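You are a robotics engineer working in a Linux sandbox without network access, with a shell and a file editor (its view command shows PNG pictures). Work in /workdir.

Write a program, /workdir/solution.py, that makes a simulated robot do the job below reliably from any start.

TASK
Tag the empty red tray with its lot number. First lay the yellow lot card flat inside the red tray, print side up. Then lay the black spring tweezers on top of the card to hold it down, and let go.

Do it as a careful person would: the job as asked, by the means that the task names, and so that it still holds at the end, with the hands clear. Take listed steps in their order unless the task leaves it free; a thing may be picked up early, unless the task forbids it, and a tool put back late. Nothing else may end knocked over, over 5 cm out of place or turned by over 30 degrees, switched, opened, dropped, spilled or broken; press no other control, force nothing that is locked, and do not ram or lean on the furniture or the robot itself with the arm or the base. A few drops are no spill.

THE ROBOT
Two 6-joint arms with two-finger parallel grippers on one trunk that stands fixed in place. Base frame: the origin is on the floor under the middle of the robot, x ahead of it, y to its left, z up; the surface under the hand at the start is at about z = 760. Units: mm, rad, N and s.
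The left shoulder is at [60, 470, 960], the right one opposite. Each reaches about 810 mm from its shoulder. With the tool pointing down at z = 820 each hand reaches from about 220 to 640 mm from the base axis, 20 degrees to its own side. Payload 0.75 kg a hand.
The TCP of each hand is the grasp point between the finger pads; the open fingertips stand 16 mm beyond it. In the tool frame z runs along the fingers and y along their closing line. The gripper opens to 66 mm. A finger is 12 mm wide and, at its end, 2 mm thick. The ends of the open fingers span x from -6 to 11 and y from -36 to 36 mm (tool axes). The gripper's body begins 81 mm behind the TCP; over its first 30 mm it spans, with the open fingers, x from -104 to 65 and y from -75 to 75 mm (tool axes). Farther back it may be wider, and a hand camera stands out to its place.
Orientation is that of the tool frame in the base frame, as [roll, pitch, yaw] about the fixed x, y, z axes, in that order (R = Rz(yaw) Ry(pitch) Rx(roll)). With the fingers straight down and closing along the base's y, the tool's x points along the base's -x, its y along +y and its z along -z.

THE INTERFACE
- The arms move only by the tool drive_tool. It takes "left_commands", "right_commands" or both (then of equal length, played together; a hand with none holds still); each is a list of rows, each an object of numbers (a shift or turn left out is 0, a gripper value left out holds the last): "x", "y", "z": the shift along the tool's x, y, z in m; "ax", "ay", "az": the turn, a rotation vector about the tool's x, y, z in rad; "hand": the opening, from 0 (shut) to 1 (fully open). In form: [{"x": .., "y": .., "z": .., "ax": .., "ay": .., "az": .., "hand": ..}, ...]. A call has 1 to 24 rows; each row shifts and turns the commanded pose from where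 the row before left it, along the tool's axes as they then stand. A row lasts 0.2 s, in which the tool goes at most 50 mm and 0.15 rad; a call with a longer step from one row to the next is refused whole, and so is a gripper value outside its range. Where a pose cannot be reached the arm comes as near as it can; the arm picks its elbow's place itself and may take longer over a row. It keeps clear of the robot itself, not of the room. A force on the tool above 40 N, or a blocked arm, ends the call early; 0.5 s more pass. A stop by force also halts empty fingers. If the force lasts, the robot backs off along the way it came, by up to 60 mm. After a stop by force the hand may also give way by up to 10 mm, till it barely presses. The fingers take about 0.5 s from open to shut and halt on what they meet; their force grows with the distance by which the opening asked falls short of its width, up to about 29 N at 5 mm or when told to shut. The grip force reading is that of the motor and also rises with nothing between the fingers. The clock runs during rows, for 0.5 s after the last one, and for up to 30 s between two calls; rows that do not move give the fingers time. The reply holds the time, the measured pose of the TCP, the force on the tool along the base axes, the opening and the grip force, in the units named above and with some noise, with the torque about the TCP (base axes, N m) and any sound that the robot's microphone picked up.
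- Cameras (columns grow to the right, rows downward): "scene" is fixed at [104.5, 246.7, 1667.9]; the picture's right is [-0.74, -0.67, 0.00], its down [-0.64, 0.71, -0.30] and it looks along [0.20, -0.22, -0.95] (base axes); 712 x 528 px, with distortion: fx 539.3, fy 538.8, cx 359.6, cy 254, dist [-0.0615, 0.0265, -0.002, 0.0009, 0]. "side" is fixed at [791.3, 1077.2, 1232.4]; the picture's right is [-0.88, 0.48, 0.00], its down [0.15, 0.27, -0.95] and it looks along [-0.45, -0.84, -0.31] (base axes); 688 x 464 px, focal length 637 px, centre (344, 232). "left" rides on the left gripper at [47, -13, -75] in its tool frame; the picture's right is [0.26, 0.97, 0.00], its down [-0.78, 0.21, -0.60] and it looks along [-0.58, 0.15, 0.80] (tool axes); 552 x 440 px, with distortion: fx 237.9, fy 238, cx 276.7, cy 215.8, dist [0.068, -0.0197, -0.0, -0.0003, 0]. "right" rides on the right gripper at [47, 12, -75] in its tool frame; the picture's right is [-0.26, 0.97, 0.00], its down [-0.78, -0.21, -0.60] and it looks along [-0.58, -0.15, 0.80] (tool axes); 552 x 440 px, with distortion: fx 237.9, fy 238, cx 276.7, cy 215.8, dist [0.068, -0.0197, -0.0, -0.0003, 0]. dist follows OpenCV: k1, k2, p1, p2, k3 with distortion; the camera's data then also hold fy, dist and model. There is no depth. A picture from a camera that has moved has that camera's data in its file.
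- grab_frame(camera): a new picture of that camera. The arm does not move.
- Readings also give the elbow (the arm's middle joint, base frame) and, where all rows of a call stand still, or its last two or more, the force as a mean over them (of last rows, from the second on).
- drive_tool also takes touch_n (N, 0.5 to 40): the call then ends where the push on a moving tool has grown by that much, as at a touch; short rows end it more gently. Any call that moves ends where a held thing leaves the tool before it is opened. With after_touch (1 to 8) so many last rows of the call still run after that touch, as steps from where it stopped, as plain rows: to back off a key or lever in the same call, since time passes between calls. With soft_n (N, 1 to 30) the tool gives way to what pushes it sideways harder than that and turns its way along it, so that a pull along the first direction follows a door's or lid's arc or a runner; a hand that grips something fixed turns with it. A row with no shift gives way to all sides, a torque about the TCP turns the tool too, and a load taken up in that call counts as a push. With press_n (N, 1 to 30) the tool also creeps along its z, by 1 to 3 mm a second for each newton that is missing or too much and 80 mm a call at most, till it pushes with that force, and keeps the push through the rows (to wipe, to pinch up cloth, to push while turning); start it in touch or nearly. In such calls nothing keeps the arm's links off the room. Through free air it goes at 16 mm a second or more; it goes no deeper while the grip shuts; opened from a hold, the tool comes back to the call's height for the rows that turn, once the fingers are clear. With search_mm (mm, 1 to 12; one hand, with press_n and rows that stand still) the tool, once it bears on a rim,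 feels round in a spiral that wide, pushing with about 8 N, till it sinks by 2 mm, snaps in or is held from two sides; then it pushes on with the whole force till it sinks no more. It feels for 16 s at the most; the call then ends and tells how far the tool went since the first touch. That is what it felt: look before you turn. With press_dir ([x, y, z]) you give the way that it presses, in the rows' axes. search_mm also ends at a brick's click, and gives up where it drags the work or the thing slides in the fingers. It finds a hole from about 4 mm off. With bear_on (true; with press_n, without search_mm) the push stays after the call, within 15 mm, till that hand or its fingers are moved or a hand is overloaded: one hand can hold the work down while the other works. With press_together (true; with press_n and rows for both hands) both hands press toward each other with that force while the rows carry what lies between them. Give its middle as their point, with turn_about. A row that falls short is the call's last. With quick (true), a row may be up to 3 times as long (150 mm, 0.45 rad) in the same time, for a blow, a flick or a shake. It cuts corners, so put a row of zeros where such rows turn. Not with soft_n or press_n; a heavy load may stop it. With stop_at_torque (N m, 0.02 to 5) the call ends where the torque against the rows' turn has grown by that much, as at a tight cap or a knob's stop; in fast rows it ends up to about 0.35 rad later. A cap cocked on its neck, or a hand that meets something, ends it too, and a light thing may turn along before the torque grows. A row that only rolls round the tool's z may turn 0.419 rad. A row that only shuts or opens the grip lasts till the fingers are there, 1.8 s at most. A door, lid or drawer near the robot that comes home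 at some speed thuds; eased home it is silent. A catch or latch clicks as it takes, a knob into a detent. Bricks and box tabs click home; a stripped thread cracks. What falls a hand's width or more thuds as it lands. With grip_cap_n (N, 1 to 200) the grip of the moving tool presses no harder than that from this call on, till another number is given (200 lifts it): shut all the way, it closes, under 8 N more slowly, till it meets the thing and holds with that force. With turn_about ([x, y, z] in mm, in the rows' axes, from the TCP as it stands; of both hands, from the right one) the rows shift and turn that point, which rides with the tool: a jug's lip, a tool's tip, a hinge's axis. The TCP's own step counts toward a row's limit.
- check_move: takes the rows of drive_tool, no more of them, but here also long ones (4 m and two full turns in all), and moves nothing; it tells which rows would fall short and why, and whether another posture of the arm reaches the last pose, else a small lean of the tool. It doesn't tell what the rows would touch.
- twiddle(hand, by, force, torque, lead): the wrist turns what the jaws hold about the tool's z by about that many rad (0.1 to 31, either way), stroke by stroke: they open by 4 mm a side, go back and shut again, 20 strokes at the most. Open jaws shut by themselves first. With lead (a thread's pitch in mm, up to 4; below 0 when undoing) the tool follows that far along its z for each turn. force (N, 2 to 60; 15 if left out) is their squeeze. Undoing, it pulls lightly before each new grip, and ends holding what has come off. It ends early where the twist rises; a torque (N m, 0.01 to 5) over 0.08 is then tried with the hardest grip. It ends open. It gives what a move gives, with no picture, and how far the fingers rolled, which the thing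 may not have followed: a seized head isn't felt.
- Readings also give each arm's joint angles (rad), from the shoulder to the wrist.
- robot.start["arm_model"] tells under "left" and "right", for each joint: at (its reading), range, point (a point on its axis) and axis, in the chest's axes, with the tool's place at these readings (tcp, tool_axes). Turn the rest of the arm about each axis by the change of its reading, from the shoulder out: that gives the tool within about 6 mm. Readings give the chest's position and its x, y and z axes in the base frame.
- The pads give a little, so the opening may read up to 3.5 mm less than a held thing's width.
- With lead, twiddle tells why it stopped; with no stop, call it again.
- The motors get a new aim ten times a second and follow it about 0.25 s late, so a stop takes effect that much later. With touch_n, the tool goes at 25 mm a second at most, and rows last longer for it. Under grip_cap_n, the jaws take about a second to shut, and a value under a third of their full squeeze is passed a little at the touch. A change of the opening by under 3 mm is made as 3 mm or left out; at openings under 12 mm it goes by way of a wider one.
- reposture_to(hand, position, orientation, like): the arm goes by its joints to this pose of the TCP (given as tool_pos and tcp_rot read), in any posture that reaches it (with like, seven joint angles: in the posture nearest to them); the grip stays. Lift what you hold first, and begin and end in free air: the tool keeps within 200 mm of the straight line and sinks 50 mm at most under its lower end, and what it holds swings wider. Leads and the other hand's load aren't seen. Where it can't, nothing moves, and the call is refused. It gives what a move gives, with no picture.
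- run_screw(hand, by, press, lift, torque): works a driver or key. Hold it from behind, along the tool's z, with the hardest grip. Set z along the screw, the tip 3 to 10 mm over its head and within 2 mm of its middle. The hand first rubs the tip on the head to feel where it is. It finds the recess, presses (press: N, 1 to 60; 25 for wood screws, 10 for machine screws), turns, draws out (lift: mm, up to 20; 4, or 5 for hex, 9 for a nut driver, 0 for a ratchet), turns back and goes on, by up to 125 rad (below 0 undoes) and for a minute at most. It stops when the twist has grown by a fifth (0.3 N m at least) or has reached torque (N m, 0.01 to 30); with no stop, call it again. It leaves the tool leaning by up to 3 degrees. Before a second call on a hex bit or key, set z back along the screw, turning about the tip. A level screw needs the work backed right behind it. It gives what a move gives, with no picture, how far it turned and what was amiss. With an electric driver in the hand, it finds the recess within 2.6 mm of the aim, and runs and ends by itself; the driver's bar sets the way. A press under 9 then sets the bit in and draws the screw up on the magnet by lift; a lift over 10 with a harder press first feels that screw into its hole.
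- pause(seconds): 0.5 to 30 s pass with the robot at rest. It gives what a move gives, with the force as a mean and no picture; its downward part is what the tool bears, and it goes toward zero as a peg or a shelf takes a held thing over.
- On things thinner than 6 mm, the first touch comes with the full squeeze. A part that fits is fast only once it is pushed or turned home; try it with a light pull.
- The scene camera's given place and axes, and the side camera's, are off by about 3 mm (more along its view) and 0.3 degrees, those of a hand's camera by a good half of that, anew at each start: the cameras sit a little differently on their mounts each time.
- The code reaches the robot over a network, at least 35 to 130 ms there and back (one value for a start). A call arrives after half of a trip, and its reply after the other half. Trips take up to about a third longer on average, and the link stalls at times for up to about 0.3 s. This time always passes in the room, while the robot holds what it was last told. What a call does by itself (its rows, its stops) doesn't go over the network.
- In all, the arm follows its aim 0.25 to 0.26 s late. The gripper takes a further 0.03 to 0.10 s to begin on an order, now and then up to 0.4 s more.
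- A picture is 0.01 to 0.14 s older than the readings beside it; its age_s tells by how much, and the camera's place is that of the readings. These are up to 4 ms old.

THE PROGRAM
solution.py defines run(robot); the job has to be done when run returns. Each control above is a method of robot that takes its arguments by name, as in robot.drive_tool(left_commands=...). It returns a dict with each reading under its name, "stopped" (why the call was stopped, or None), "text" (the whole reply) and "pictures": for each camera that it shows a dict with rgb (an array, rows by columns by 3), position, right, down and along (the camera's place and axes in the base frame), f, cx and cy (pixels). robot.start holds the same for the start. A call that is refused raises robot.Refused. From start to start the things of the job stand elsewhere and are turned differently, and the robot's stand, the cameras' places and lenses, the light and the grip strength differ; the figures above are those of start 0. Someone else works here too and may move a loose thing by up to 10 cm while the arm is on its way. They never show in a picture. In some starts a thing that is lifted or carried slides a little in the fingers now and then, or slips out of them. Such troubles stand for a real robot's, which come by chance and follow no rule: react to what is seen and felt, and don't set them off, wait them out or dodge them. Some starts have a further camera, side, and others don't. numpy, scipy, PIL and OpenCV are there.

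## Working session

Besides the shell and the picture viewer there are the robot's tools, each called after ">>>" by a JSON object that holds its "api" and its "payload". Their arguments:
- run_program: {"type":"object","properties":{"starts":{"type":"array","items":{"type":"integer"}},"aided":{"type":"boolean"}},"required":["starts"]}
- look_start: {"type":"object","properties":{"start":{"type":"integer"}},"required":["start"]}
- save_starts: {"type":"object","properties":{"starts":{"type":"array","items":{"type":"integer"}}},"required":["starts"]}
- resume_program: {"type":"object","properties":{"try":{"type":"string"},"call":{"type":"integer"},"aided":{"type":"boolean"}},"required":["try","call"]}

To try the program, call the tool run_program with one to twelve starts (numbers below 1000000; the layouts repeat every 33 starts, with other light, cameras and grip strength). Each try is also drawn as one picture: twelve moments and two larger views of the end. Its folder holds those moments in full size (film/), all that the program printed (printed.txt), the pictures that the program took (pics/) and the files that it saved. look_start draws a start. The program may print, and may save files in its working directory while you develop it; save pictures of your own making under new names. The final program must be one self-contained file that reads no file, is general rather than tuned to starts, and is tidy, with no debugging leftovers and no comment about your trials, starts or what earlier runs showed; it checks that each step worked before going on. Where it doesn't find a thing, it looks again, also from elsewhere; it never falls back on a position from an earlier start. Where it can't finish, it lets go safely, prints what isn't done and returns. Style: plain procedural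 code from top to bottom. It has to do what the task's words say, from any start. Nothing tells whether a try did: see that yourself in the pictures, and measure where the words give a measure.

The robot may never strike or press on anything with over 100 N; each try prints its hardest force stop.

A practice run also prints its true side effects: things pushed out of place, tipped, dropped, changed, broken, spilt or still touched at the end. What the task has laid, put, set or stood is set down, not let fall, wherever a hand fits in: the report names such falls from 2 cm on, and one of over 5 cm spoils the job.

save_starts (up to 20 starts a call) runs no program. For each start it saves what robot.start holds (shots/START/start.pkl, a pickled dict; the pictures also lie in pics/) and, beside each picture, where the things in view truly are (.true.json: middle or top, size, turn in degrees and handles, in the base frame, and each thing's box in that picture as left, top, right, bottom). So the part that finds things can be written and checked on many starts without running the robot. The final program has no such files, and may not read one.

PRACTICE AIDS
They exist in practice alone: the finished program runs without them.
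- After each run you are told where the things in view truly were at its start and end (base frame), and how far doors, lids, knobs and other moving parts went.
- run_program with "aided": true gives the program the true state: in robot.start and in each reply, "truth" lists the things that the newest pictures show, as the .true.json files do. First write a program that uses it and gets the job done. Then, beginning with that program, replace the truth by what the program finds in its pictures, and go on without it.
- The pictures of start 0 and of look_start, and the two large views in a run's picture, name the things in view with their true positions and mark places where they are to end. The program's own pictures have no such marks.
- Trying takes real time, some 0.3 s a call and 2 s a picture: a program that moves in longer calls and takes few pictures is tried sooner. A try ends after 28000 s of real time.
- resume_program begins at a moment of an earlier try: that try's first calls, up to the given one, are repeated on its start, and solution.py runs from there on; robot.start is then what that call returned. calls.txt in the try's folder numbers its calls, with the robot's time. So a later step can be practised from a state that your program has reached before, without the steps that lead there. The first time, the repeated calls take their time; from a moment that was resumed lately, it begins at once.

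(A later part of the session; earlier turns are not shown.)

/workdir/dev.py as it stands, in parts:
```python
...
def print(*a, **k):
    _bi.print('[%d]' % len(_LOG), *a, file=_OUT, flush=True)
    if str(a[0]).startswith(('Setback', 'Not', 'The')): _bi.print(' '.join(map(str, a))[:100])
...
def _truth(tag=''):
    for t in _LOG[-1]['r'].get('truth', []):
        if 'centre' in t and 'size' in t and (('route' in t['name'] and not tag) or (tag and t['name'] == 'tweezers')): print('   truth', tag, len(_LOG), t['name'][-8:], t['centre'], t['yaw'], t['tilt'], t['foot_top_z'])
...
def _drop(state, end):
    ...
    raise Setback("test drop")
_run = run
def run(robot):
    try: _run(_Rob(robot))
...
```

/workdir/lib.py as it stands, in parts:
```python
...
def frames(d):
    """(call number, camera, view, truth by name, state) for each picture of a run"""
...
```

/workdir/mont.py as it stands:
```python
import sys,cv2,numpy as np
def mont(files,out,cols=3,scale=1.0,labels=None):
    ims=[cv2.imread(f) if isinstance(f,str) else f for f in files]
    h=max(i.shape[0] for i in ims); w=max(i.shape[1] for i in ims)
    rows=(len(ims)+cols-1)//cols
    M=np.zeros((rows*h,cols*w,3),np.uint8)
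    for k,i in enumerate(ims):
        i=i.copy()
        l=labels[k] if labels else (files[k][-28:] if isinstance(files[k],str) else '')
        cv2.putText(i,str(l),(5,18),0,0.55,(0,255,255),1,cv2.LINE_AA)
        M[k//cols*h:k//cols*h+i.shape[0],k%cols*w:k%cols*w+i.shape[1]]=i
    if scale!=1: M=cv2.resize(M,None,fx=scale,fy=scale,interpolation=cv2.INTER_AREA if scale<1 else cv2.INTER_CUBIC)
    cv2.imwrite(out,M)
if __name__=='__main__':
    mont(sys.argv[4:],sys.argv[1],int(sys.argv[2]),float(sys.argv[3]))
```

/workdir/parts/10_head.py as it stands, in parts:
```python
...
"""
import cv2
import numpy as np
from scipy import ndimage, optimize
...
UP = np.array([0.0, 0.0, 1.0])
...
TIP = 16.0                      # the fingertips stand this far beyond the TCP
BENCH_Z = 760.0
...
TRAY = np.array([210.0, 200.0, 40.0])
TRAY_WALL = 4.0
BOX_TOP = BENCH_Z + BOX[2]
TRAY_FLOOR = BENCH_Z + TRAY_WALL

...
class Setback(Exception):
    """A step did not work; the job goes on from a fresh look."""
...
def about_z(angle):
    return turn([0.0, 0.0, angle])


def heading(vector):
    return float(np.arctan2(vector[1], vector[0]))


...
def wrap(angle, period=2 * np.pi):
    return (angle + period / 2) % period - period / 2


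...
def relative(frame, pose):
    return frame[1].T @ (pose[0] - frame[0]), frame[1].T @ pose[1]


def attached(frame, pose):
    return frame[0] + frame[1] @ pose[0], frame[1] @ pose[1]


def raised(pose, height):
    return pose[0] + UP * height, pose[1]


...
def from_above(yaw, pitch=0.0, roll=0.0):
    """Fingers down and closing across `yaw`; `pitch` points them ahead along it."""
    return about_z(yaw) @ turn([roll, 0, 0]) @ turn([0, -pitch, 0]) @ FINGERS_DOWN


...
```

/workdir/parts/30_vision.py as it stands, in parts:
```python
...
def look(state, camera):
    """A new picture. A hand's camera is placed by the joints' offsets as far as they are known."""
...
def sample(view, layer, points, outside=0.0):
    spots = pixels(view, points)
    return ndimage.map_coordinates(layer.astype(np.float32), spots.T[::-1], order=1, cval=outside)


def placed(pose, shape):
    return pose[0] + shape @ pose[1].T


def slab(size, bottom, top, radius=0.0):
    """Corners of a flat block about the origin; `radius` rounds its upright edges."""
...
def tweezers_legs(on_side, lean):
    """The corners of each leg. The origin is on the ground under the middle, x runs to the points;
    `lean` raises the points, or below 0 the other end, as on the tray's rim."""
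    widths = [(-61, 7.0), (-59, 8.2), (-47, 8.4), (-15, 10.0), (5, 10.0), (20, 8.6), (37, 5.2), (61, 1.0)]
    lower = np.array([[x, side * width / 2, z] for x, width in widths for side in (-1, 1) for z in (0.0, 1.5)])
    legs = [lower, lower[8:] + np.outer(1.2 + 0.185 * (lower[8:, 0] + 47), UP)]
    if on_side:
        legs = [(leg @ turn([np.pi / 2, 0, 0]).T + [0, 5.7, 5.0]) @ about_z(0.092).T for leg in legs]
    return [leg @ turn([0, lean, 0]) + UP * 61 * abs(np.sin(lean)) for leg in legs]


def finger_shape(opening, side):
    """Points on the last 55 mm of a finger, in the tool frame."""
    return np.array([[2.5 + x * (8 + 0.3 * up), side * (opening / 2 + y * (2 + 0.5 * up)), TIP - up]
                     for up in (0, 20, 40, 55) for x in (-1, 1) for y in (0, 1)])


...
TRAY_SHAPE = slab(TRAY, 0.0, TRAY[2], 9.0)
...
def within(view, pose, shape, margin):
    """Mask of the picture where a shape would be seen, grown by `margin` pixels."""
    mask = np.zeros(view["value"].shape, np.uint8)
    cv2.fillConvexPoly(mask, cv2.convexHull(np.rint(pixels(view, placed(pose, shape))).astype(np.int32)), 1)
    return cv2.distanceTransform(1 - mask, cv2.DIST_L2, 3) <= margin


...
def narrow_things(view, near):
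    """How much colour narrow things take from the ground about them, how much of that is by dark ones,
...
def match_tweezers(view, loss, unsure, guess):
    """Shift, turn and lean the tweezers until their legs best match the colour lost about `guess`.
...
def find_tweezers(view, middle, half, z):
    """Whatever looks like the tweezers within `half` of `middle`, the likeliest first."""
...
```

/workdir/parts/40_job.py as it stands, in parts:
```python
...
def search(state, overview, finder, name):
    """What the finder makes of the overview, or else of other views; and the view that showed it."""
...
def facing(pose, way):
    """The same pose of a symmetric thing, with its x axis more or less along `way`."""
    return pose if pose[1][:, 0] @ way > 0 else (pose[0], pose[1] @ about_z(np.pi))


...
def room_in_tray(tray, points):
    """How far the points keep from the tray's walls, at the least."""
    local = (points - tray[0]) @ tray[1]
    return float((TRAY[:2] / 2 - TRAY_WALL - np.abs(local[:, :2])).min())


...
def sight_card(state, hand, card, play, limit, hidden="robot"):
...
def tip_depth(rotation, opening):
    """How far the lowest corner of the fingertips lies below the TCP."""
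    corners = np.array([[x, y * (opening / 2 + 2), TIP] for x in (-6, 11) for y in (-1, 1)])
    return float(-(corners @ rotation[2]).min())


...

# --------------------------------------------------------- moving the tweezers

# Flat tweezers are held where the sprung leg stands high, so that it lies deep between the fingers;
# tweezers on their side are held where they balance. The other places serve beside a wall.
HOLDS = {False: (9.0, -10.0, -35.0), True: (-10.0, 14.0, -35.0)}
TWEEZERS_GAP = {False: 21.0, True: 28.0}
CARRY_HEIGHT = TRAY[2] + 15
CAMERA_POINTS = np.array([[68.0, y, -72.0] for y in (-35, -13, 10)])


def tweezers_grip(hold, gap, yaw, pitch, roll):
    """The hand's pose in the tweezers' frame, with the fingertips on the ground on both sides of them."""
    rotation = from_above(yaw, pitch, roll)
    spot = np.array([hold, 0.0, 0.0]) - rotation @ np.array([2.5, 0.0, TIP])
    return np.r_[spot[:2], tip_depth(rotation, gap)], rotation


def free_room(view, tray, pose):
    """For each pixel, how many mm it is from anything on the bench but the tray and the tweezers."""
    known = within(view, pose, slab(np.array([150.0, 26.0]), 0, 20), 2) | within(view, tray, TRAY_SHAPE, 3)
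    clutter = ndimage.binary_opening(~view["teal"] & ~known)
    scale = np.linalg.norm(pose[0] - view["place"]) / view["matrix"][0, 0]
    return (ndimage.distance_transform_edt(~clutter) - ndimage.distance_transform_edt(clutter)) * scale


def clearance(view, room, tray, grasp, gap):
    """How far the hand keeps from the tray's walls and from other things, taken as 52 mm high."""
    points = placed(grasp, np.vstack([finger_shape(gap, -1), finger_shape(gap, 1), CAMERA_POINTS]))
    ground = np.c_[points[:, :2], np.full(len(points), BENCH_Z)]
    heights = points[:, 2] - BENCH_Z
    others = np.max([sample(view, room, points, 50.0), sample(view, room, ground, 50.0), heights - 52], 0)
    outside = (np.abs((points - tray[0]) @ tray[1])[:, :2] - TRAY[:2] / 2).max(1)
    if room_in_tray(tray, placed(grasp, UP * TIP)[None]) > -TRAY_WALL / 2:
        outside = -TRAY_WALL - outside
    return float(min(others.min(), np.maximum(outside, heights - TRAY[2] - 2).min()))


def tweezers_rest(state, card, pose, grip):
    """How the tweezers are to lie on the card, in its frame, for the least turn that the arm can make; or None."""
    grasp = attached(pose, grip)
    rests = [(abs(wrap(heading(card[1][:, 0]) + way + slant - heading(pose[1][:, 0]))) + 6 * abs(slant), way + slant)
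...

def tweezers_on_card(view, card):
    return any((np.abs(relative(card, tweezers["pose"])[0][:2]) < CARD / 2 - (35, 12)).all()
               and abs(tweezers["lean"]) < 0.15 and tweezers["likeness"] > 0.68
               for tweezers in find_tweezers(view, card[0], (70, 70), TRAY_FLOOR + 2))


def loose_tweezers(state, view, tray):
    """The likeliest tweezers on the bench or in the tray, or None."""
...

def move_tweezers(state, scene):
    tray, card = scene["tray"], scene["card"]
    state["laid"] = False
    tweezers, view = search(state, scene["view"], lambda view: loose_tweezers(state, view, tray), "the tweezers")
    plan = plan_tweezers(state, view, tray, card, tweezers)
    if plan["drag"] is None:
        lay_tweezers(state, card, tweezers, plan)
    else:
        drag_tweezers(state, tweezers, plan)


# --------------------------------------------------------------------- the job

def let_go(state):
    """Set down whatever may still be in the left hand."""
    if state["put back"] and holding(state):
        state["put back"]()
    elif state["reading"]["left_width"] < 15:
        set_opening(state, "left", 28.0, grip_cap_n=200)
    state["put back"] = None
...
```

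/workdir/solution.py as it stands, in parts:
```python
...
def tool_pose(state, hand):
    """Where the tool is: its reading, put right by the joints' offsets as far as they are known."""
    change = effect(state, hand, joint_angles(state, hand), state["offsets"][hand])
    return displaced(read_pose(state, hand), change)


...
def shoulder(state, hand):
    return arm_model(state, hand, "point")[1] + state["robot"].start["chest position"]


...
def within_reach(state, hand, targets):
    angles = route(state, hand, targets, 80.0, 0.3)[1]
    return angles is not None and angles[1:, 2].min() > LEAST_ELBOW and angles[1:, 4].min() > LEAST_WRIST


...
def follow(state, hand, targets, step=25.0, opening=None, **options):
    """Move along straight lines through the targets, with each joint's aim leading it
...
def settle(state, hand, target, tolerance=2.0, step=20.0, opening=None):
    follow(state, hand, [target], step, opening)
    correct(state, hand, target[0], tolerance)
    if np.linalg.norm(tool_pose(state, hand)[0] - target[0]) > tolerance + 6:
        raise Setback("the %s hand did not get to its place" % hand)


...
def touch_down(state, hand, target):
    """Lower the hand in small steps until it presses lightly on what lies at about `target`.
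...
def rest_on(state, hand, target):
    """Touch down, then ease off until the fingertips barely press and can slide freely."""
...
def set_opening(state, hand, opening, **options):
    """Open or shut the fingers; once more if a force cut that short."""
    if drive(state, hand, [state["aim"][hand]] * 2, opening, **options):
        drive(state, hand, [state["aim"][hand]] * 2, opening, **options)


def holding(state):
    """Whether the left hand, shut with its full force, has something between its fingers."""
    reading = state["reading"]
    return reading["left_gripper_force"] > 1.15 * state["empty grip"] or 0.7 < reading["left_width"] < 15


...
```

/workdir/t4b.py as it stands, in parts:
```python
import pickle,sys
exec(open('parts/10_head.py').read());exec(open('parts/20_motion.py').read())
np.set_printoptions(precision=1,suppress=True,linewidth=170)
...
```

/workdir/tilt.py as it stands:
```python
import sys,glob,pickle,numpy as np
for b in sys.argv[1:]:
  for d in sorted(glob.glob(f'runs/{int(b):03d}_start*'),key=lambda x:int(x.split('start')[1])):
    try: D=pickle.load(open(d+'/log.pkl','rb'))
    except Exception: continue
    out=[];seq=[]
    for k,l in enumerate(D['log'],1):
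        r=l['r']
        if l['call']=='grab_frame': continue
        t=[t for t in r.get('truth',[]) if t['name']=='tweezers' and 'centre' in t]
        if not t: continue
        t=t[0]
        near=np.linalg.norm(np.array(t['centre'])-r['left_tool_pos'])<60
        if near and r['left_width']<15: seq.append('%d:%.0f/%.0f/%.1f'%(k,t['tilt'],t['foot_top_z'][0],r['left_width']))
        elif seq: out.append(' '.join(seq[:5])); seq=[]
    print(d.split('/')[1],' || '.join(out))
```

View /workdir/v/a.png

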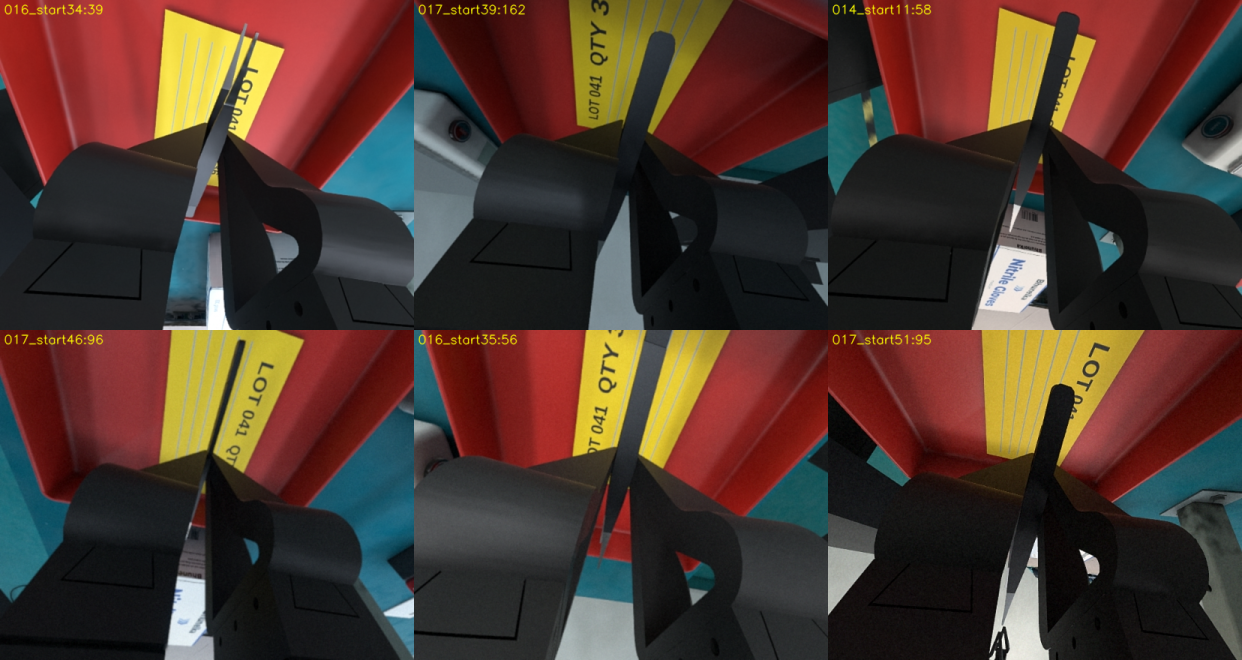

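```bash
cd /workdir && cp -r parts parts_v3 && python3 - <<'E'
p='parts/40_job.py'; s=open(p).read()
a=s.index('# --------------------------------------------------------- moving the tweezers')
b=s.index('def tweezers_on_card')
new='''# --------------------------------------------------------- moving the tweezers

# Flat tweezers are held where the sprung leg stands high, so that it lies deep between the fingers;
# tweezers on their side are held where they balance. The other places serve beside a wall.
HOLDS = {False: (9.0, -10.0, -35.0), True: (-10.0, 14.0, -35.0)}
TWEEZERS_GAP = {False: 21.0, True: 28.0}
CAMERA_POINTS = np.array([[68.0, y, -72.0] for y in (-35, -13, 10)])


def tweezers_grip(hold, gap, yaw, pitch, roll):
    """The hand's pose in the tweezers' frame, with the fingertips on the ground on both sides of them."""
    rotation = from_above(yaw, pitch, roll)
    spot = np.array([hold, 0.0, 0.0]) - rotation @ np.array([2.5, 0.0, TIP])
    return np.r_[spot[:2], tip_depth(rotation, gap)], rotation


def free_room(view, tray, pose):
    """For each pixel, how many mm it is from anything on the bench but the tray and the tweezers."""
    known = within(view, pose, slab(np.array([150.0, 26.0]), 0, 20), 2) | within(view, tray, TRAY_SHAPE, 3)
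    clutter = ndimage.binary_opening(~view["teal"] & ~known)
    scale = np.linalg.norm(pose[0] - view["place"]) / view["matrix"][0, 0]
    return (ndimage.distance_transform_edt(~clutter) - ndimage.distance_transform_edt(clutter)) * scale


def clearance(view, room, tray, grasp, gap):
    """How far the hand keeps from the tray's walls and from other things, taken as 52 mm high."""
    points = placed(grasp, np.vstack([finger_shape(gap, -1), finger_shape(gap, 1), CAMERA_POINTS]))
    ground = np.c_[points[:, :2], np.full(len(points), BENCH_Z)]
    heights = points[:, 2] - BENCH_Z
    others = np.max([sample(view, room, points, 50.0), sample(view, room, ground, 50.0), heights - 52], 0)
    outside = (np.abs((points - tray[0]) @ tray[1])[:, :2] - TRAY[:2] / 2).max(1)
    if room_in_tray(tray, placed(grasp, UP * TIP)[None]) > -TRAY_WALL / 2:
        outside = -TRAY_WALL - outside
    return float(min(others.min(), np.maximum(outside, heights - TRAY[2] - 2).min()))


def ways_to_reach(state, pose, holds, gap, clear_at):
    """The grips at which the left hand reaches the tweezers, best first: those with room about
    them, and upright ones. Each comes with its place along the tweezers and its roll."""
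    outward = heading(pose[0] - shoulder(state, "left")) - heading(pose[1][:, 0])
    ways = []
    for (rank, hold), yaw, pitch, roll in product(enumerate(holds), (0.0, np.pi), np.radians([0, 14, 27]),
                                                  np.radians([0, 10, -10, 18, -18, 26, -26])):
        clear = clear_at(attached(pose, tweezers_grip(hold, gap, yaw, pitch, roll)), gap)
        cost = 2 * max(0.0, 5 - clear) + 7 * rank + 12 * abs(roll) + 8 * pitch + 0.5 * abs(wrap(yaw - outward))
        if clear > -6:
            ways.append((cost, hold, yaw, pitch, roll))
    for cost, hold, yaw, pitch, roll in sorted(ways):
        grip = tweezers_grip(hold, gap, yaw, pitch, roll)
        if within_reach(state, "left", [raised(attached(pose, grip), 120), attached(pose, grip)]):
            print("way %.1f clear %.1f gap %d hold %d" % (cost, clear_at(attached(pose, grip), gap), gap, hold), np.degrees([yaw, pitch, roll]))  #DEV
            yield {"grip": grip, "gap": gap, "hold": hold, "roll": roll}


def tweezers_rest(state, card, pose, grip):
    """How the tweezers are to lie on the card, in its frame, for the least turn that the arm can make; or None."""
    rests = [(abs(wrap(heading(card[1][:, 0]) + way + slant - heading(pose[1][:, 0]))) + 6 * abs(slant), way + slant)
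             for way in (0.0, np.pi) for slant in (0.0, 0.35, -0.35)]
    for _, yaw in sorted(rests):
        rest = 2.0 * UP, about_z(yaw)
        release = attached(attached(card, rest), grip)
        if within_reach(state, "left", [raised(attached(pose, grip), 120), raised(release, 120), release]):
            return rest
    return None


def plan_pinch(state, card, tweezers, clear_at):
    """How to pinch the tweezers and lay them on the card; or None."""
    pose, on_side = tweezers["pose"], tweezers["on_side"]
    for plan in ways_to_reach(state, pose, HOLDS[on_side], TWEEZERS_GAP[on_side], clear_at):
        rest = tweezers_rest(state, card, pose, plan["grip"])
        if rest is not None:
            return dict(plan, rest=rest)
    return None


def plan_drag(state, tweezers, clear_at):
    """How to draw the tweezers sideways into the open under the shut fingertips; or None."""
    pose, on_side = tweezers["pose"], tweezers["on_side"]
    upright = tweezers_grip(HOLDS[on_side][0], TWEEZERS_GAP[on_side], 0.0, 0.0, 0.0)
    for plan in ways_to_reach(state, pose, (-22.0, 0.0), 0.0, clear_at):
        best = (5.0, None)
        for shift in np.outer([20, -20, 30, -30, 40, -40], pose[1][:, 1]):
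            way = [(pose[0] + part * shift, pose[1]) for part in (0.3, 0.6, 1.0)]
            gain = min(14.0, clear_at(attached(way[-1], upright), TWEEZERS_GAP[on_side]))
            if gain > best[0] and min(clear_at(attached(step, plan["grip"]), 0.0) for step in way) > 0:
                best = (gain, shift)
        print("drag", best)  #DEV
        return None if best[1] is None else dict(plan, shift=best[1])
    return None


def approach_tweezers(state, tweezers, plan):
    """Come down to just above the tweezers, looking on the way.
    Returns the hand's pose for the grip, and how high they lie there if they lean on something."""
    grip, axis, ground = plan["grip"], tweezers["pose"][1][:, 0], tweezers["pose"][0][2]
    follow(state, "left", [raised(attached(tweezers["pose"], grip), 110)], 40.0, 50.0, grip_cap_n=200)
    found = [seen for seen in find_tweezers(look(state, "left"), tweezers["pose"][0], (45, 45), ground)
             if abs(seen["pose"][1][:, 0] @ axis) > 0.93]
    if not found:
        state["mistaken"].append(tweezers["pose"][0])
        raise Setback("the tweezers are not where they seemed to be")
    print("  tweezers found", relative(tweezers["pose"], found[0]["pose"])[0], found[0]["pose"][1][:, 0] @ axis, found[0]["on_side"], "lean %.2f" % found[0]["lean"])  #DEV
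    tweezers = found[0]
    for height in (62.0, 26.0):
        settle(state, "left", raised(attached(facing(tweezers["pose"], axis), grip), height), 3.0, 15.0,
               max(plan["gap"], 14.0))
        view = look(state, "left")
        loss, _, unsure = narrow_things(view, tweezers["pose"][0])
        seen = match_tweezers(view, loss, unsure, tweezers)
        print("  tweezers seen", relative(tweezers["pose"], seen["pose"])[0], "likeness %.2f lean %.2f" % (seen["likeness"], seen["lean"]))  #DEV
        if seen["likeness"] < 0.5 or abs(relative(tweezers["pose"], seen["pose"])[0][1]) > 10:
            raise Setback("the tweezers are no longer where they were")
        tweezers = seen
    rise = np.sin(tweezers["lean"]) * np.sign(tweezers["pose"][1][:, 0] @ axis)
    return attached(facing(tweezers["pose"], axis), grip), TWEEZERS_HALF * abs(rise) + plan["hold"] * rise


def drag_tweezers(state, tweezers, plan):
    """Press the shut fingertips lightly on the tweezers and draw them aside."""
    state["drags"] += 1
    spot, height = approach_tweezers(state, tweezers, plan)
    spot = raised(spot, height + 4.0)
    settle(state, "left", raised(spot, 14.0), 1.5, 8.0, 0.0)
    depth, _ = touch_down(state, "left", spot)
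    _truth("pressed")  #DEV
    follow(state, "left", [(spot[0] + plan["shift"] - depth * UP, spot[1])], 6.0)
    print("  dragged", tool_pose(state, "left")[0] - spot[0] - plan["shift"], state["reading"]["left_wrist_force"])  #DEV
    _truth("dragged")  #DEV
    lift_hand(state)


def lift_hand(state):
    follow(state, "left", [raised(tool_pose(state, "left"), 25), raised(tool_pose(state, "left"), 80)], 15.0)


def carry_height(plan):
    """High enough to clear the tray's rim even if the tweezers swing down in the fingers."""
    return TRAY[2] + TWEEZERS_HALF + abs(plan["hold"]) + 8


def set_tweezers_down(state, release, plan):
    """Come down from above until the tweezers or the fingertips touch, let go and lift the hand."""
    pose = tool_pose(state, "left")
    if np.linalg.norm(pose[0][:2] - release[0][:2]) > 25:
        above = raised(release, carry_height(plan))
        follow(state, "left", [raised(pose, max(0.0, above[0][2] - pose[0][2])), above])
    settle(state, "left", raised(release, 20), 5.0, 15.0)
    rest_on(state, "left", release)
    _truth("set")  #DEV
    if not holding(state):
        raise Setback("the tweezers have slipped from the hand")
    set_opening(state, "left", plan["gap"] + 3)
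    state["put back"] = None
    lift_hand(state)


def lay_tweezers(state, card, tweezers, plan):
    """Pinch the tweezers, carry them over the tray's rim and set them down on the card."""
    grasp, height = approach_tweezers(state, tweezers, plan)
    if height > 12:
        settle(state, "left", raised(grasp, height - 6), 2.0, 8.0)
    else:
        rest_on(state, "left", grasp)
    set_opening(state, "left", 0.0)
    print("tweezers width", state["reading"]["left_width"], tool_pose(state, "left")[0] - grasp[0])  #DEV
    _truth("taken")  #DEV
    state["put back"] = lambda: set_tweezers_down(state, grasp, plan)
    follow(state, "left", [raised(grasp, height + 20), raised(grasp, carry_height(plan))], 15.0)
    if not holding(state):
        raise Setback("the tweezers are not in the hand")
    above = raised(attached(attached(card, plan["rest"]), plan["grip"]), carry_height(plan) - 4)
    _drop(state, above)  #DEV
    follow(state, "left", [above])
    _truth("carried")  #DEV
    if not holding(state):
        raise Setback("the tweezers have slipped from the hand")
    card = sight_card(state, "left", card, 0.5, 22, "grey")
    set_tweezers_down(state, attached(attached(card, plan["rest"]), plan["grip"]), plan)
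    state["laid"] = True
    _again(state)  #DEV


'''
s=s[:a]+new+s[b:]
a=s.index('def move_tweezers'); b=s.index('# --------------------------------------------------------------------- the job')
s=s[:a]+'''def move_tweezers(state, scene):
    """Lay the tweezers on the card; first draw them into the open if an upright hand has no room."""
    tray = scene["tray"]
    state["laid"] = False
    tweezers, view = search(state, scene["view"], lambda view: loose_tweezers(state, view, tray), "the tweezers")
    clear_at = partial(clearance, view, free_room(view, tray, tweezers["pose"]), tray)
    pinch = plan_pinch(state, scene["card"], tweezers, clear_at)
    cramped = pinch is None or (pinch["roll"] and state["drags"] < 2 and abs(tweezers["lean"]) < 0.15)
    drag = plan_drag(state, tweezers, clear_at) if cramped else None
    print("tweezers", tweezers["pose"][0], tweezers["on_side"], "lean %.2f" % tweezers["lean"], "cramped", bool(cramped))  #DEV
    if drag:
        drag_tweezers(state, tweezers, drag)
    elif pinch:
        lay_tweezers(state, scene["card"], tweezers, pinch)
    else:
        raise Setback("the hand cannot get at the tweezers")


'''+s[b:]
open(p,'w').write(s)
p='parts/10_head.py'; s=open(p).read()
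s=s.replace('import cv2\n','from functools import partial\nfrom itertools import product\n\nimport cv2\n')
s=s.replace('TRAY_WALL = 4.0\n','TRAY_WALL = 4.0\nTWEEZERS_HALF = 61.0            # half their length\n')
open(p,'w').write(s)
p='parts/30_vision.py'; s=open(p).read()
s=s.replace("UP * 61 * abs","UP * TWEEZERS_HALF * abs")
open(p,'w').write(s)
p='dev.py'; s=open(p).read()
s=s.replace("_run = run\n","""_AGAIN = [0]
def _again(state):
    if _AGAIN[0] > 0: _AGAIN[0] -= 1; state["laid"] = False
_run = run
""")
open(p,'w').write(s)
E
sh build.sh; sed -i 's/^_AGAIN = \[0\]/_AGAIN = [3]/' solution.py
```

```text
(no output)
```

>>> {"api": "run_program", "payload": {"starts": [2,11,31,12,21,50], "aided": true}}

```text
start 2: the program ran to its end; ended at 286 s after 182 calls; force stops 0; side effects: none; picture: runs/018_start2/film.png
truly, at the start (base frame, mm): lot 041 route card middle [420.0, -133.0, 827.0], turned -90.0 degrees; red reject tray top [400.0, 60.0, 764.0], turned -90.0 degrees; tweezers middle [351.0, 190.0, 761.0], turned -1.0 degrees; box of nitrile gloves middle [420.0, -193.0, 793.0], turned -90.0 degrees; bench lamp switch middle [542.0, -80.0, 1090.0], turned to 12.0 degrees (shut -12.0, open 12.0); tweezer leg middle [348.0, 190.0, 770.0], turned to 10.6 degrees (shut 11.0, open 0.0); red reject tray middle [400.0, 60.0, 780.0], turned -90.0 degrees; tare key middle [528.0, 110.0, 786.0], slid to -0.0 (shut 0.0, open 2.0); circuit board panel middle [540.0, -435.0, 769.0], turned 180.0 degrees; bench scale middle [650.0, 190.0, 786.0], turned -90.0 degrees; reject stamp middle [720.0, -60.0, 795.0], turned -90.0 degrees; cardboard cover sheet middle [466.0, -571.0, 803.0], turned -90.0 degrees
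truly, at the end (base frame, mm): lot 041 route card middle [399.0, 30.0, 765.0], turned -91.0 degrees; red reject tray top [400.0, 59.0, 764.0], turned -90.0 degrees; tweezers middle [407.0, 30.0, 771.0], turned 79.0 degrees; plastic separator sheet middle [429.0, -601.0, 800.0], turned -90.0 degrees; cardboard cover sheet middle [466.0, -571.0, 803.0], turned -90.0 degrees; circuit board panel middle [540.0, -435.0, 769.0], turned 180.0 degrees
truly, parts that move: bench lamp switch turns from -12 (shut) to 12 (open) degrees: 12 at the start, 12 to 12 on the way, 12 at the end; tweezer leg turns from 11 (shut) to 0 (open) degrees: 10.6 at the start, -0.1 to 10.7 on the way, 10.7 at the end; tare key slides from 0 (shut) to 2 (open) mm: -0 at the start, -0 to -0 on the way, -0 at the end
The card lies in the tray and the tweezers lie on it.

start 11: the program ran to its end; ended at 446 s after 194 calls; force stops 0; side effects: none; picture: runs/018_start11/film.png
truly, at the start (base frame, mm): lot 041 route card middle [420.0, -83.0, 827.0], turned -90.0 degrees; red reject tray top [362.0, 130.0, 764.0], turned 7.0 degrees; tweezers middle [394.0, 268.0, 761.0], turned 1.0 degrees; box of nitrile gloves middle [420.0, -143.0, 793.0], turned -90.0 degrees; bench lamp switch middle [542.0, -30.0, 1090.0], turned to 12.0 degrees (shut -12.0, open 12.0); tweezer leg middle [391.0, 268.0, 770.0], turned to 10.6 degrees (shut 11.0, open 0.0); tare key middle [528.0, 160.0, 786.0], slid to -0.0 (shut 0.0, open 2.0); bench scale middle [650.0, 240.0, 786.0], turned -90.0 degrees; red reject tray middle [362.0, 130.0, 780.0], turned 7.0 degrees; circuit board panel middle [365.0, -385.0, 769.0], turned 179.0 degrees; circuit board panel middle [540.0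, -385.0, 769.0], turned 180.0 degrees; pass stamp middle [720.0, 70.0, 795.0], turned -90.0 degrees; reject stamp middle [720.0, -10.0, 795.0], turned -90.0 degrees
truly, at the end (base frame, mm): lot 041 route card middle [360.0, 103.0, 765.0], turned -82.0 degrees; red reject tray top [362.0, 130.0, 764.0], turned 7.0 degrees; tweezers middle [366.0, 106.0, 771.0], turned 90.0 degrees; plastic separator sheet middle [430.0, -551.0, 800.0], turned -90.0 degrees; cardboard cover sheet middle [467.0, -521.0, 803.0], turned -90.0 degrees; plastic separator sheet middle [448.0, -555.0, 779.0], turned -90.0 degrees; circuit board panel middle [365.0, -385.0, 769.0], turned 179.0 degrees; circuit board panel middle [540.0, -385.0, 769.0], turned 180.0 degrees
truly, parts that move: bench lamp switch turns from -12 (shut) to 12 (open) degrees: 12 at the start, 12 to 12 on the way, 12 at the end; tweezer leg turns from 11 (shut) to 0 (open) degrees: 10.6 at the start, -0 to 10.7 on the way, 10.7 at the end; tare key slides from 0 (shut) to 2 (open) mm: -0 at the start, -0 to -0 on the way, -0 at the end
Setback: the tweezers are not where they seemed to be
Setback: the tweezers are not where they seemed to be
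Setback: the hand cannot get at the tweezers
Setback: the tweezers cannot be found
Setback: the tweezers cannot be found
Setback: the hand cannot get at the tweezers
Setback: the tweezers cannot be found
Setback: the tweezers cannot be found
Setback: the tweezers cannot be found
Not done: the tweezers have not been laid on the card.

start 31: the program ran to its end; ended at 268 s after 159 calls; force stops 0; side effects: none; picture: runs/018_start31/film.png
truly, at the start (base frame, mm): lot 041 route card middle [420.0, -133.0, 827.0], turned -90.0 degrees; red reject tray top [347.0, 93.0, 764.0], turned -75.0 degrees; tweezers middle [392.0, 239.0, 761.0], turned 0.0 degrees; bench lamp switch middle [542.0, -80.0, 1090.0], turned to 12.0 degrees (shut -12.0, open 12.0); box of nitrile gloves middle [420.0, -193.0, 793.0], turned -90.0 degrees; red reject tray middle [347.0, 93.0, 780.0], turned -75.0 degrees; tweezer leg middle [389.0, 239.0, 770.0], turned to 10.6 degrees (shut 11.0, open 0.0); tare key middle [528.0, 110.0, 786.0], slid to -0.0 (shut 0.0, open 2.0); bench scale middle [650.0, 190.0, 786.0], turned -90.0 degrees; reject stamp middle [720.0, -60.0, 795.0], turned -90.0 degrees
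truly, at the end (base frame, mm): lot 041 route card middle [355.0, 61.0, 765.0], turned -75.0 degrees; red reject tray top [347.0, 93.0, 764.0], turned -75.0 degrees; tweezers middle [348.0, 59.0, 771.0], turned -80.0 degrees; plastic separator sheet middle [429.0, -601.0, 800.0], turned -90.0 degrees; cardboard cover sheet middle [466.0, -571.0, 803.0], turned -90.0 degrees; circuit board panel middle [540.0, -435.0, 769.0], turned 180.0 degrees
truly, parts that move: bench lamp switch turns from -12 (shut) to 12 (open) degrees: 12 at the start, 12 to 12 on the way, 12 at the end; tweezer leg turns from 11 (shut) to 0 (open) degrees: 10.6 at the start, -0.1 to 10.7 on the way, 10.7 at the end; tare key slides from 0 (shut) to 2 (open) mm: -0 at the start, -0 to -0 on the way, -0 at the end
The card lies in the tray and the tweezers lie on it.

start 12: the program ran to its end; ended at 275 s after 159 calls; force stops 0; side effects: none; picture: runs/018_start12/film.png
truly, at the start (base frame, mm): lot 041 route card middle [420.0, -83.0, 827.0], turned -90.0 degrees; red reject tray top [386.0, 139.0, 764.0], turned 10.0 degrees; tweezers middle [495.0, 338.0, 761.0], turned 81.0 degrees; box of nitrile gloves middle [420.0, -143.0, 793.0], turned -90.0 degrees; bench lamp switch middle [542.0, -30.0, 1090.0], turned to 12.0 degrees (shut -12.0, open 12.0); red reject tray middle [386.0, 139.0, 780.0], turned 10.0 degrees; tare key middle [528.0, 160.0, 786.0], slid to -0.0 (shut 0.0, open 2.0); tweezer leg middle [495.0, 335.0, 770.0], turned to 10.6 degrees (shut 11.0, open 0.0); bench scale middle [650.0, 240.0, 786.0], turned -90.0 degrees; circuit board panel middle [365.0, -385.0, 769.0], turned 179.0 degrees; reject stamp middle [720.0, -10.0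, 795.0], turned -90.0 degrees; pass stamp middle [720.0, 70.0, 795.0], turned -90.0 degrees; circuit board panel middle [540.0, -385.0, 769.0], turned 180.0 degrees
truly, at the end (base frame, mm): lot 041 route card middle [395.0, 108.0, 765.0], turned -82.0 degrees; red reject tray top [386.0, 138.0, 764.0], turned 10.0 degrees; tweezers middle [396.0, 106.0, 767.0], turned 98.0 degrees; plastic separator sheet middle [430.0, -551.0, 800.0], turned -90.0 degrees; cardboard cover sheet middle [467.0, -521.0, 803.0], turned -90.0 degrees; circuit board panel middle [365.0, -385.0, 769.0], turned 179.0 degrees
truly, parts that move: bench lamp switch turns from -12 (shut) to 12 (open) degrees: 12 at the start, 12 to 12 on the way, 12 at the end; tare key slides from 0 (shut) to 2 (open) mm: -0 at the start, -0 to -0 on the way, -0 at the end; tweezer leg turns from 11 (shut) to 0 (open) degrees: 10.6 at the start, -0 to 10.7 on the way, 10.6 at the end; top pedestal drawer slides from 0 (shut) to 455 (open) mm: 0 at the start, 0 to 0 on the way, 0 at the end
Setback: the card has been moved
The card lies in the tray and the tweezers lie on it.

start 21: the program ran to its end; ended at 429 s after 152 calls; force stops 0; side effects: none; picture: runs/018_start21/film.png
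truly, at the start (base frame, mm): lot 041 route card middle [420.0, -83.0, 827.0], turned -90.0 degrees; red reject tray top [398.0, 89.0, 764.0], turned -5.0 degrees; tweezers middle [493.0, 324.0, 761.0], turned 84.0 degrees; bench lamp switch middle [542.0, -30.0, 1090.0], turned to 12.0 degrees (shut -12.0, open 12.0); red reject tray middle [398.0, 89.0, 780.0], turned -5.0 degrees; tweezer leg middle [493.0, 320.0, 770.0], turned to 10.6 degrees (shut 11.0, open 0.0); tare key middle [528.0, 160.0, 786.0], slid to -0.0 (shut 0.0, open 2.0); box of nitrile gloves middle [420.0, -143.0, 793.0], turned -90.0 degrees; bench scale middle [650.0, 240.0, 786.0], turned -90.0 degrees; pass stamp middle [720.0, 70.0, 795.0], turned -90.0 degrees
truly, at the end (base frame, mm): lot 041 route card middle [400.0, 69.0, 765.0], turned -95.0 degrees; red reject tray top [398.0, 89.0, 764.0], turned -5.0 degrees; tweezers middle [493.0, 324.0, 761.0], turned 84.0 degrees; plastic separator sheet middle [430.0, -551.0, 800.0], turned -90.0 degrees; cardboard cover sheet middle [467.0, -521.0, 803.0], turned -90.0 degrees
truly, parts that move: bench lamp switch turns from -12 (shut) to 12 (open) degrees: 12 at the start, 12 to 12 on the way, 12 at the end; tweezer leg turns from 11 (shut) to 0 (open) degrees: 10.6 at the start, 10.6 to 10.6 on the way, 10.6 at the end; tare key slides from 0 (shut) to 2 (open) mm: -0 at the start, -0 to -0 on the way, -0 at the end
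Setback: the card has been moved
Setback: the tweezers are not where they seemed to be
Setback: the tweezers are not where they seemed to be
Setback: the tweezers cannot be found
Setback: the tweezers cannot be found
Setback: the tweezers cannot be found
Setback: the tweezers cannot be found
Setback: the tweezers cannot be found
Setback: the tweezers cannot be found
Setback: the tweezers cannot be found
Setback: the tweezers cannot be found
Setback: the tweezers cannot be found
Not done: the tweezers have not been laid on the card.

start 50: the program ran to its end; ended at 232 s after 146 calls; force stops 0; side effects: none; picture: runs/018_start50/film.png
truly, at the start (base frame, mm): lot 041 route card middle [420.0, -83.0, 827.0], turned -90.0 degrees; red reject tray top [368.0, 157.0, 764.0], turned 6.0 degrees; tweezers middle [442.0, 360.0, 761.0], turned 25.0 degrees; bench lamp switch middle [542.0, -30.0, 1090.0], turned to 12.0 degrees (shut -12.0, open 12.0); tweezer leg middle [439.0, 358.0, 770.0], turned to 10.6 degrees (shut 11.0, open 0.0); box of nitrile gloves middle [420.0, -143.0, 793.0], turned -90.0 degrees; tare key middle [528.0, 160.0, 786.0], slid to -0.0 (shut 0.0, open 2.0); bench scale middle [650.0, 240.0, 786.0], turned -90.0 degrees; red reject tray middle [368.0, 157.0, 780.0], turned 6.0 degrees; pass stamp middle [720.0, 70.0, 795.0], turned -90.0 degrees; reject stamp middle [720.0, -10.0, 795.0], turned -90.0 degrees
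truly, at the end (base frame, mm): lot 041 route card middle [383.0, 136.0, 765.0], turned -83.0 degrees; red reject tray top [369.0, 156.0, 764.0], turned 6.0 degrees; tweezers middle [382.0, 140.0, 767.0], turned 96.0 degrees; plastic separator sheet middle [430.0, -551.0, 800.0], turned -90.0 degrees; cardboard cover sheet middle [467.0, -521.0, 803.0], turned -90.0 degrees; plastic separator sheet middle [448.0, -555.0, 779.0], turned -90.0 degrees; circuit board panel middle [540.0, -385.0, 769.0], turned 180.0 degrees
truly, parts that move: bench lamp switch turns from -12 (shut) to 12 (open) degrees: 12 at the start, 12 to 12 on the way, 12 at the end; tweezer leg turns from 11 (shut) to 0 (open) degrees: 10.6 at the start, 10.2 to 10.7 on the way, 10.6 at the end; tare key slides from 0 (shut) to 2 (open) mm: -0 at the start, -0 to -0 on the way, -0 at the end
Setback: the left arm was stopped: stopped in row 7 (left hand): the held thing left the tool; the c
The card lies in the tray and the tweezers lie on it.
```

```bash
cd /workdir && export OMP_NUM_THREADS=1 OPENBLAS_NUM_THREADS=1; f(){ grep -v "correct\|laying\|ute card\|sight\|touch\|ease" runs/$1/trace.txt | cut -c1-140; }; f 018_start21 | sed -n 9,32p; echo; f 018_start11 | grep -v "tweezers?" | sed -n 7,50p; python3 tilt.py 18
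```

```text
[21] survey tray [399.83  91.78 760.  ] 175 card [425.31 -82.01 815.59] room -155.8 share 0.79
[21] card: overhang 21.4 askew 1.3 skew 0.0
[25]   unmoved? [-0.31  0.14  0.  ] 1.0
[33]   at card: edge [0.69 7.4  1.86]
[37]   held [ 0.85  0.64 67.18] [ 0.49 -0.3  -1.19] share 1.00
[37] lay -95 [399.9   91.87 760.  ] share 1.00
[46] survey tray [399.82  91.72 760.  ] 175 card [401.59  71.66 760.01] room 13.1 share 1.00
[46]    tweezers? [493. 304. 765.] score 0.43 [0.98 0.93 0.65 0.61] lean -0.00
[46]    tweezers? [423.  64. 765.] score 0.19 [0.58 0.57 0.41 0.4 ] lean 0.00
[46] way 2.6 clear 6.0 gap 21 hold 9 [180.  14.   0.]
[46] tweezers [495.46 326.57 760.  ] False lean -0.00 cramped False
[48] Setback: the tweezers are not where they seemed to be
[50] survey tray [399.84  91.71 760.  ] 175 card [401.6   71.64 759.83] room 13.1 share 1.00
[50]    tweezers? [493. 304. 765.] score 0.44 [0.98 0.93 0.65 0.61] lean 0.00
[50]    tweezers? [423.  64. 765.] score 0.19 [0.57 0.56 0.41 0.4 ] lean 0.00
[50] way 2.6 clear 6.0 gap 21 hold 9 [180.  14.   0.]
[50] tweezers [495.45 326.71 760.  ] False lean 0.00 cramped False
[52] Setback: the tweezers are not where they seemed to be
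[54] survey tray [399.82  91.7  760.  ] 175 card [401.61  71.67 760.11] room 13.2 share 1.00
[54]    tweezers? [493. 306. 765.] score 0.45 [0.98 0.94 0.63 0.6 ] lean -0.00
[54]    tweezers? [423.  64. 765.] score 0.19 [0.58 0.56 0.41 0.38] lean 0.00
[55]    tweezers? [493. 304. 765.] score 0.43 [0.98 0.93 0.66 0.61] lean 0.00
[55]    tweezers? [423.  64. 765.] score 0.19 [0.57 0.56 0.42 0.4 ] lean -0.00
[58]    tweezers? [481. 314. 765.] score 0.45 [0.97 0.89 0.78 0.71] lean 0.00

[21] lay -83 [358.17 130.01 760.  ] share 1.00
[30] survey tray [358.84 130.3  760.  ] 7 card [360.99 111.61 766.86] room 13.4 share 1.00
[30] way 2.4 clear 5.2 gap 21 hold 9 [  0.   0. -10.]
[30] way 0.3 clear 10.9 gap 0 hold -22 [0. 0. 0.]
[30] drag (14.0, array([-0.26, 30.  ,  0.  ]))
[30] tweezers [389.3  267.56 760.  ] False lean 0.00 cramped True
[32]   tweezers found [ 1.26 -5.81  0.  ] 0.9999713943743627 False lean -0.00
[34]   tweezers seen [-0.01  0.22  0.  ] likeness 0.98 lean -0.00
[36]   tweezers seen [-0.29  0.14  0.  ] likeness 0.97 lean -0.01
[41]    truth pressed 41 tweezers [394.0, 267.0, 761.0] 1.0 0 [760.0, 762.0]
[42]   dragged [ 1.98 -1.12 -5.5 ] [12.0, -7.6, -8.4]
[42]    truth dragged 42 tweezers [395.0, 273.0, 765.0] 2.0 90 [760.0, 770.0]
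[46] survey tray [358.81 130.29 760.  ] 7 card [361.14 111.66 766.35] room 13.4 share 1.00
[46] way 0.3 clear 6.2 gap 28 hold -10 [0. 0. 0.]
[46] tweezers [390.55 277.54 760.  ] True lean -0.00 cramped False
[48]   tweezers found [ 1.23 -6.02  0.  ] 0.999994784824025 True lean 0.00
[50]   tweezers seen [-0.25  0.1   0.  ] likeness 0.89 lean -0.00
[52]   tweezers seen [-0.23  0.5   0.  ] likeness 0.87 lean -0.00
[58] tweezers width 1.5 [ 1.38 -2.5  -0.65]
[58]    truth taken 58 tweezers [395.0, 275.0, 765.0] 7.0 90 [760.0, 771.0]
[60]    truth carried 60 tweezers [365.0, 117.0, 886.0] 96.0 90 [880.0, 892.0]
[66]    truth set 66 tweezers [367.0, 113.0, 771.0] 97.0 90 [766.0, 777.0]
[70] survey tray [358.84 130.29 760.  ] 7 card [357.81 111.59 765.18] room 13.9 share 1.00
[70] way 0.3 clear 47.3 gap 28 hold -10 [180.   0.   0.]
[70] tweezers [361.89 116.6  765.  ] True lean -0.00 cramped False
[72]   tweezers found [-3.25  1.55  0.  ] 0.9999891176279976 True lean -0.00
[74]   tweezers seen [-0.46 -0.33  0.  ] likeness 0.62 lean 0.00
[76]   tweezers seen [-0.28 -0.13  0.  ] likeness 0.59 lean 0.00
[81] tweezers width 1.5 [-0.03  1.79 -0.86]
[81]    truth taken 81 tweezers [367.0, 112.0, 771.0] 97.0 90 [766.0, 777.0]
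[83]    truth carried 83 tweezers [361.0, 109.0, 887.0] 97.0 90 [881.0, 892.0]
[88]    truth set 88 tweezers [367.0, 111.0, 771.0] 97.0 91 [766.0, 777.0]
[92] survey tray [358.86 130.13 760.  ] 7 card [354.66 109.04 765.43] room 11.9 share 1.00
[92] way 0.3 clear 42.8 gap 28 hold -10 [180.   0.   0.]
[92] tweezers [359.64 111.99 765.  ] True lean 0.00 cramped False
[94]   tweezers found [-0.96  3.5   0.  ] 0.9999996034512266 True lean 0.00
[96]   tweezers seen [ 1.53 -0.76  0.  ] likeness 0.62 lean 0.02
[98]   tweezers seen [-2.01 -0.34  0.  ] likeness 0.61 lean 0.01
[105] tweezers width 1.5 [ 0.66 -0.03 -1.02]
[105]    truth taken 105 tweezers [364.0, 109.0, 772.0] 96.0 90 [766.0, 777.0]
[107]    truth carried 107 tweezers [359.0, 108.0, 887.0] 98.0 90 [881.0, 893.0]
[112]    truth set 112 tweezers [365.0, 107.0, 772.0] 98.0 90 [766.0, 777.0]
[116] survey tray [358.8  130.12 760.  ] 7 card [355.23 103.06 764.84] room 5.7 share 1.00
[116] way 0.3 clear 37.8 gap 28 hold -10 [180.   0.   0.]
018_start2 34:0/760/14.4 35:0/760/14.4 37:0/760/0.0 38:0/760/0.0 39:0/760/0.0 || 49:90/760/14.0 51:90/760/0.0 52:90/760/0.0 53:87/760/0.0 54:45/760/0.0 || 70:90/760/1.2 71:90/878/1.2 72:90/877/1.2 74:90/778/1.2 75:90/777/1.2 || 102:90/766/1.2 103:90/878/1.2 104:91/882/1.2 106:91/779/1.2 107:91/778/1.2 || 134:91/766/1.2 135:91/877/1.2 136:91/879/1.2 138:91/778/1.2 139:91/779/1.2 || 167:91/766/1.2 168:91/876/1.2 169:91/875/1.2 171:91/779/1.2 172:91/779/1.2
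018_start11 35:0/760/14.4 37:0/760/0.0 38:0/760/0.0 39:0/760/0.0 40:0/760/0.0 || 58:90/760/1.5 59:90/881/1.5 60:90/880/1.5 62:90/786/1.5 63:90/772/1.5 || 81:90/766/1.5 82:90/885/1.5 83:90/881/1.5 85:91/785/1.5 86:91/771/1.5 || 105:90/766/1.5 106:90/885/1.5 107:90/881/1.5 109:90/784/1.5 110:90/769/1.5
018_start12 49:0/760/13.7 51:0/760/0.0 52:0/760/0.0 53:0/760/0.0 54:0/760/0.0 || 71:1/760/9.4 72:2/878/9.4 73:1/879/9.4 75:1/783/9.4 76:1/769/9.4 || 97:0/766/7.9 98:2/881/6.1 99:1/877/6.1 101:2/782/6.1 102:2/768/6.1 || 121:1/766/8.3 122:2/882/8.3 123:2/879/8.3 125:2/784/8.3 126:2/770/8.3 || 145:0/766/8.3 146:1/883/8.3 147:1/879/8.3 149:0/785/8.3 150:1/769/8.3
018_start21 
018_start31 30:0/760/14.0 32:0/760/0.0 33:0/760/0.0 34:0/760/0.0 35:0/760/0.0 || 47:90/760/14.0 49:90/760/0.0 50:90/760/0.0 51:60/760/0.0 52:66/760/0.0 || 68:90/760/1.2 69:90/881/1.2 70:90/883/1.2 72:89/787/1.2 73:90/772/1.2 || 93:90/766/1.2 94:89/885/1.2 95:90/881/1.2 97:89/786/1.2 98:89/773/1.2 || 120:89/766/1.2 121:89/884/1.2 122:89/880/1.2 124:89/787/1.2 125:89/774/1.2 || 146:89/765/1.2 147:89/886/1.2 148:89/882/1.2 150:89/787/1.2 151:89/771/1.2
018_start50 42:1/760/9.1 43:1/879/9.1 44:0/877/9.1 46:2/780/9.1 47:1/766/9.1 || 68:1/766/8.3 || 83:0/766/8.8 84:1/878/8.8 85:1/876/8.8 87:1/779/8.8 88:0/766/8.8 || 108:1/766/8.8 109:2/879/8.8 110:2/877/8.8 112:2/781/8.8 113:2/768/8.8 || 133:1/766/8.8 134:1/880/8.8 135:1/876/8.8 137:1/782/8.8 138:1/767/8.8
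```

```bash
cd /workdir && export OMP_NUM_THREADS=1 OPENBLAS_NUM_THREADS=1; cat > t13.py <<'E'
from lib import *
from mont import mont
ims=[]
for a in sys.argv[1:]:
    d,n=a.split(':')
    for k,cam,vf,T,st,rgb in frames('runs/'+d):
        if k!=int(n): continue
        view=vf(); t=T['tweezers']; c=np.array(t['centre']); z=t['foot_top_z'][0]
        loss,dark,unsure=narrow_things(view,np.r_[c[:2],z])
        print(a,c,t['yaw'],t['tilt']); F=find_tweezers(view,c,(45,45),z)
        g=lambda x:cv2.cvtColor((np.clip(x,0,1)*255).astype(np.uint8),cv2.COLOR_GRAY2BGR)
        L=g(loss); L[unsure,2]=150; D=g(dark); D[view['grey'],0]=150
        ims+=[rgb[:,:,::-1].copy(),L,D]
mont(ims,'v/a.png',3,0.75)
E
grep -n "not where" runs/018_start11/trace.txt | head -2; python3 t13.py 018_start21:48 018_start11:118
```

```text
130:[118] Setback: the tweezers are not where they seemed to be
136:[122] Setback: the tweezers are not where they seemed to be
018_start21:48 [493. 324. 761.] 84.0 0
018_start11:118 [366. 106. 771.] 90.0 90
   tweezers? [369.  81. 771.] score 0.46 [0.51 0.57 0.6  0.37] lean -0.00
```

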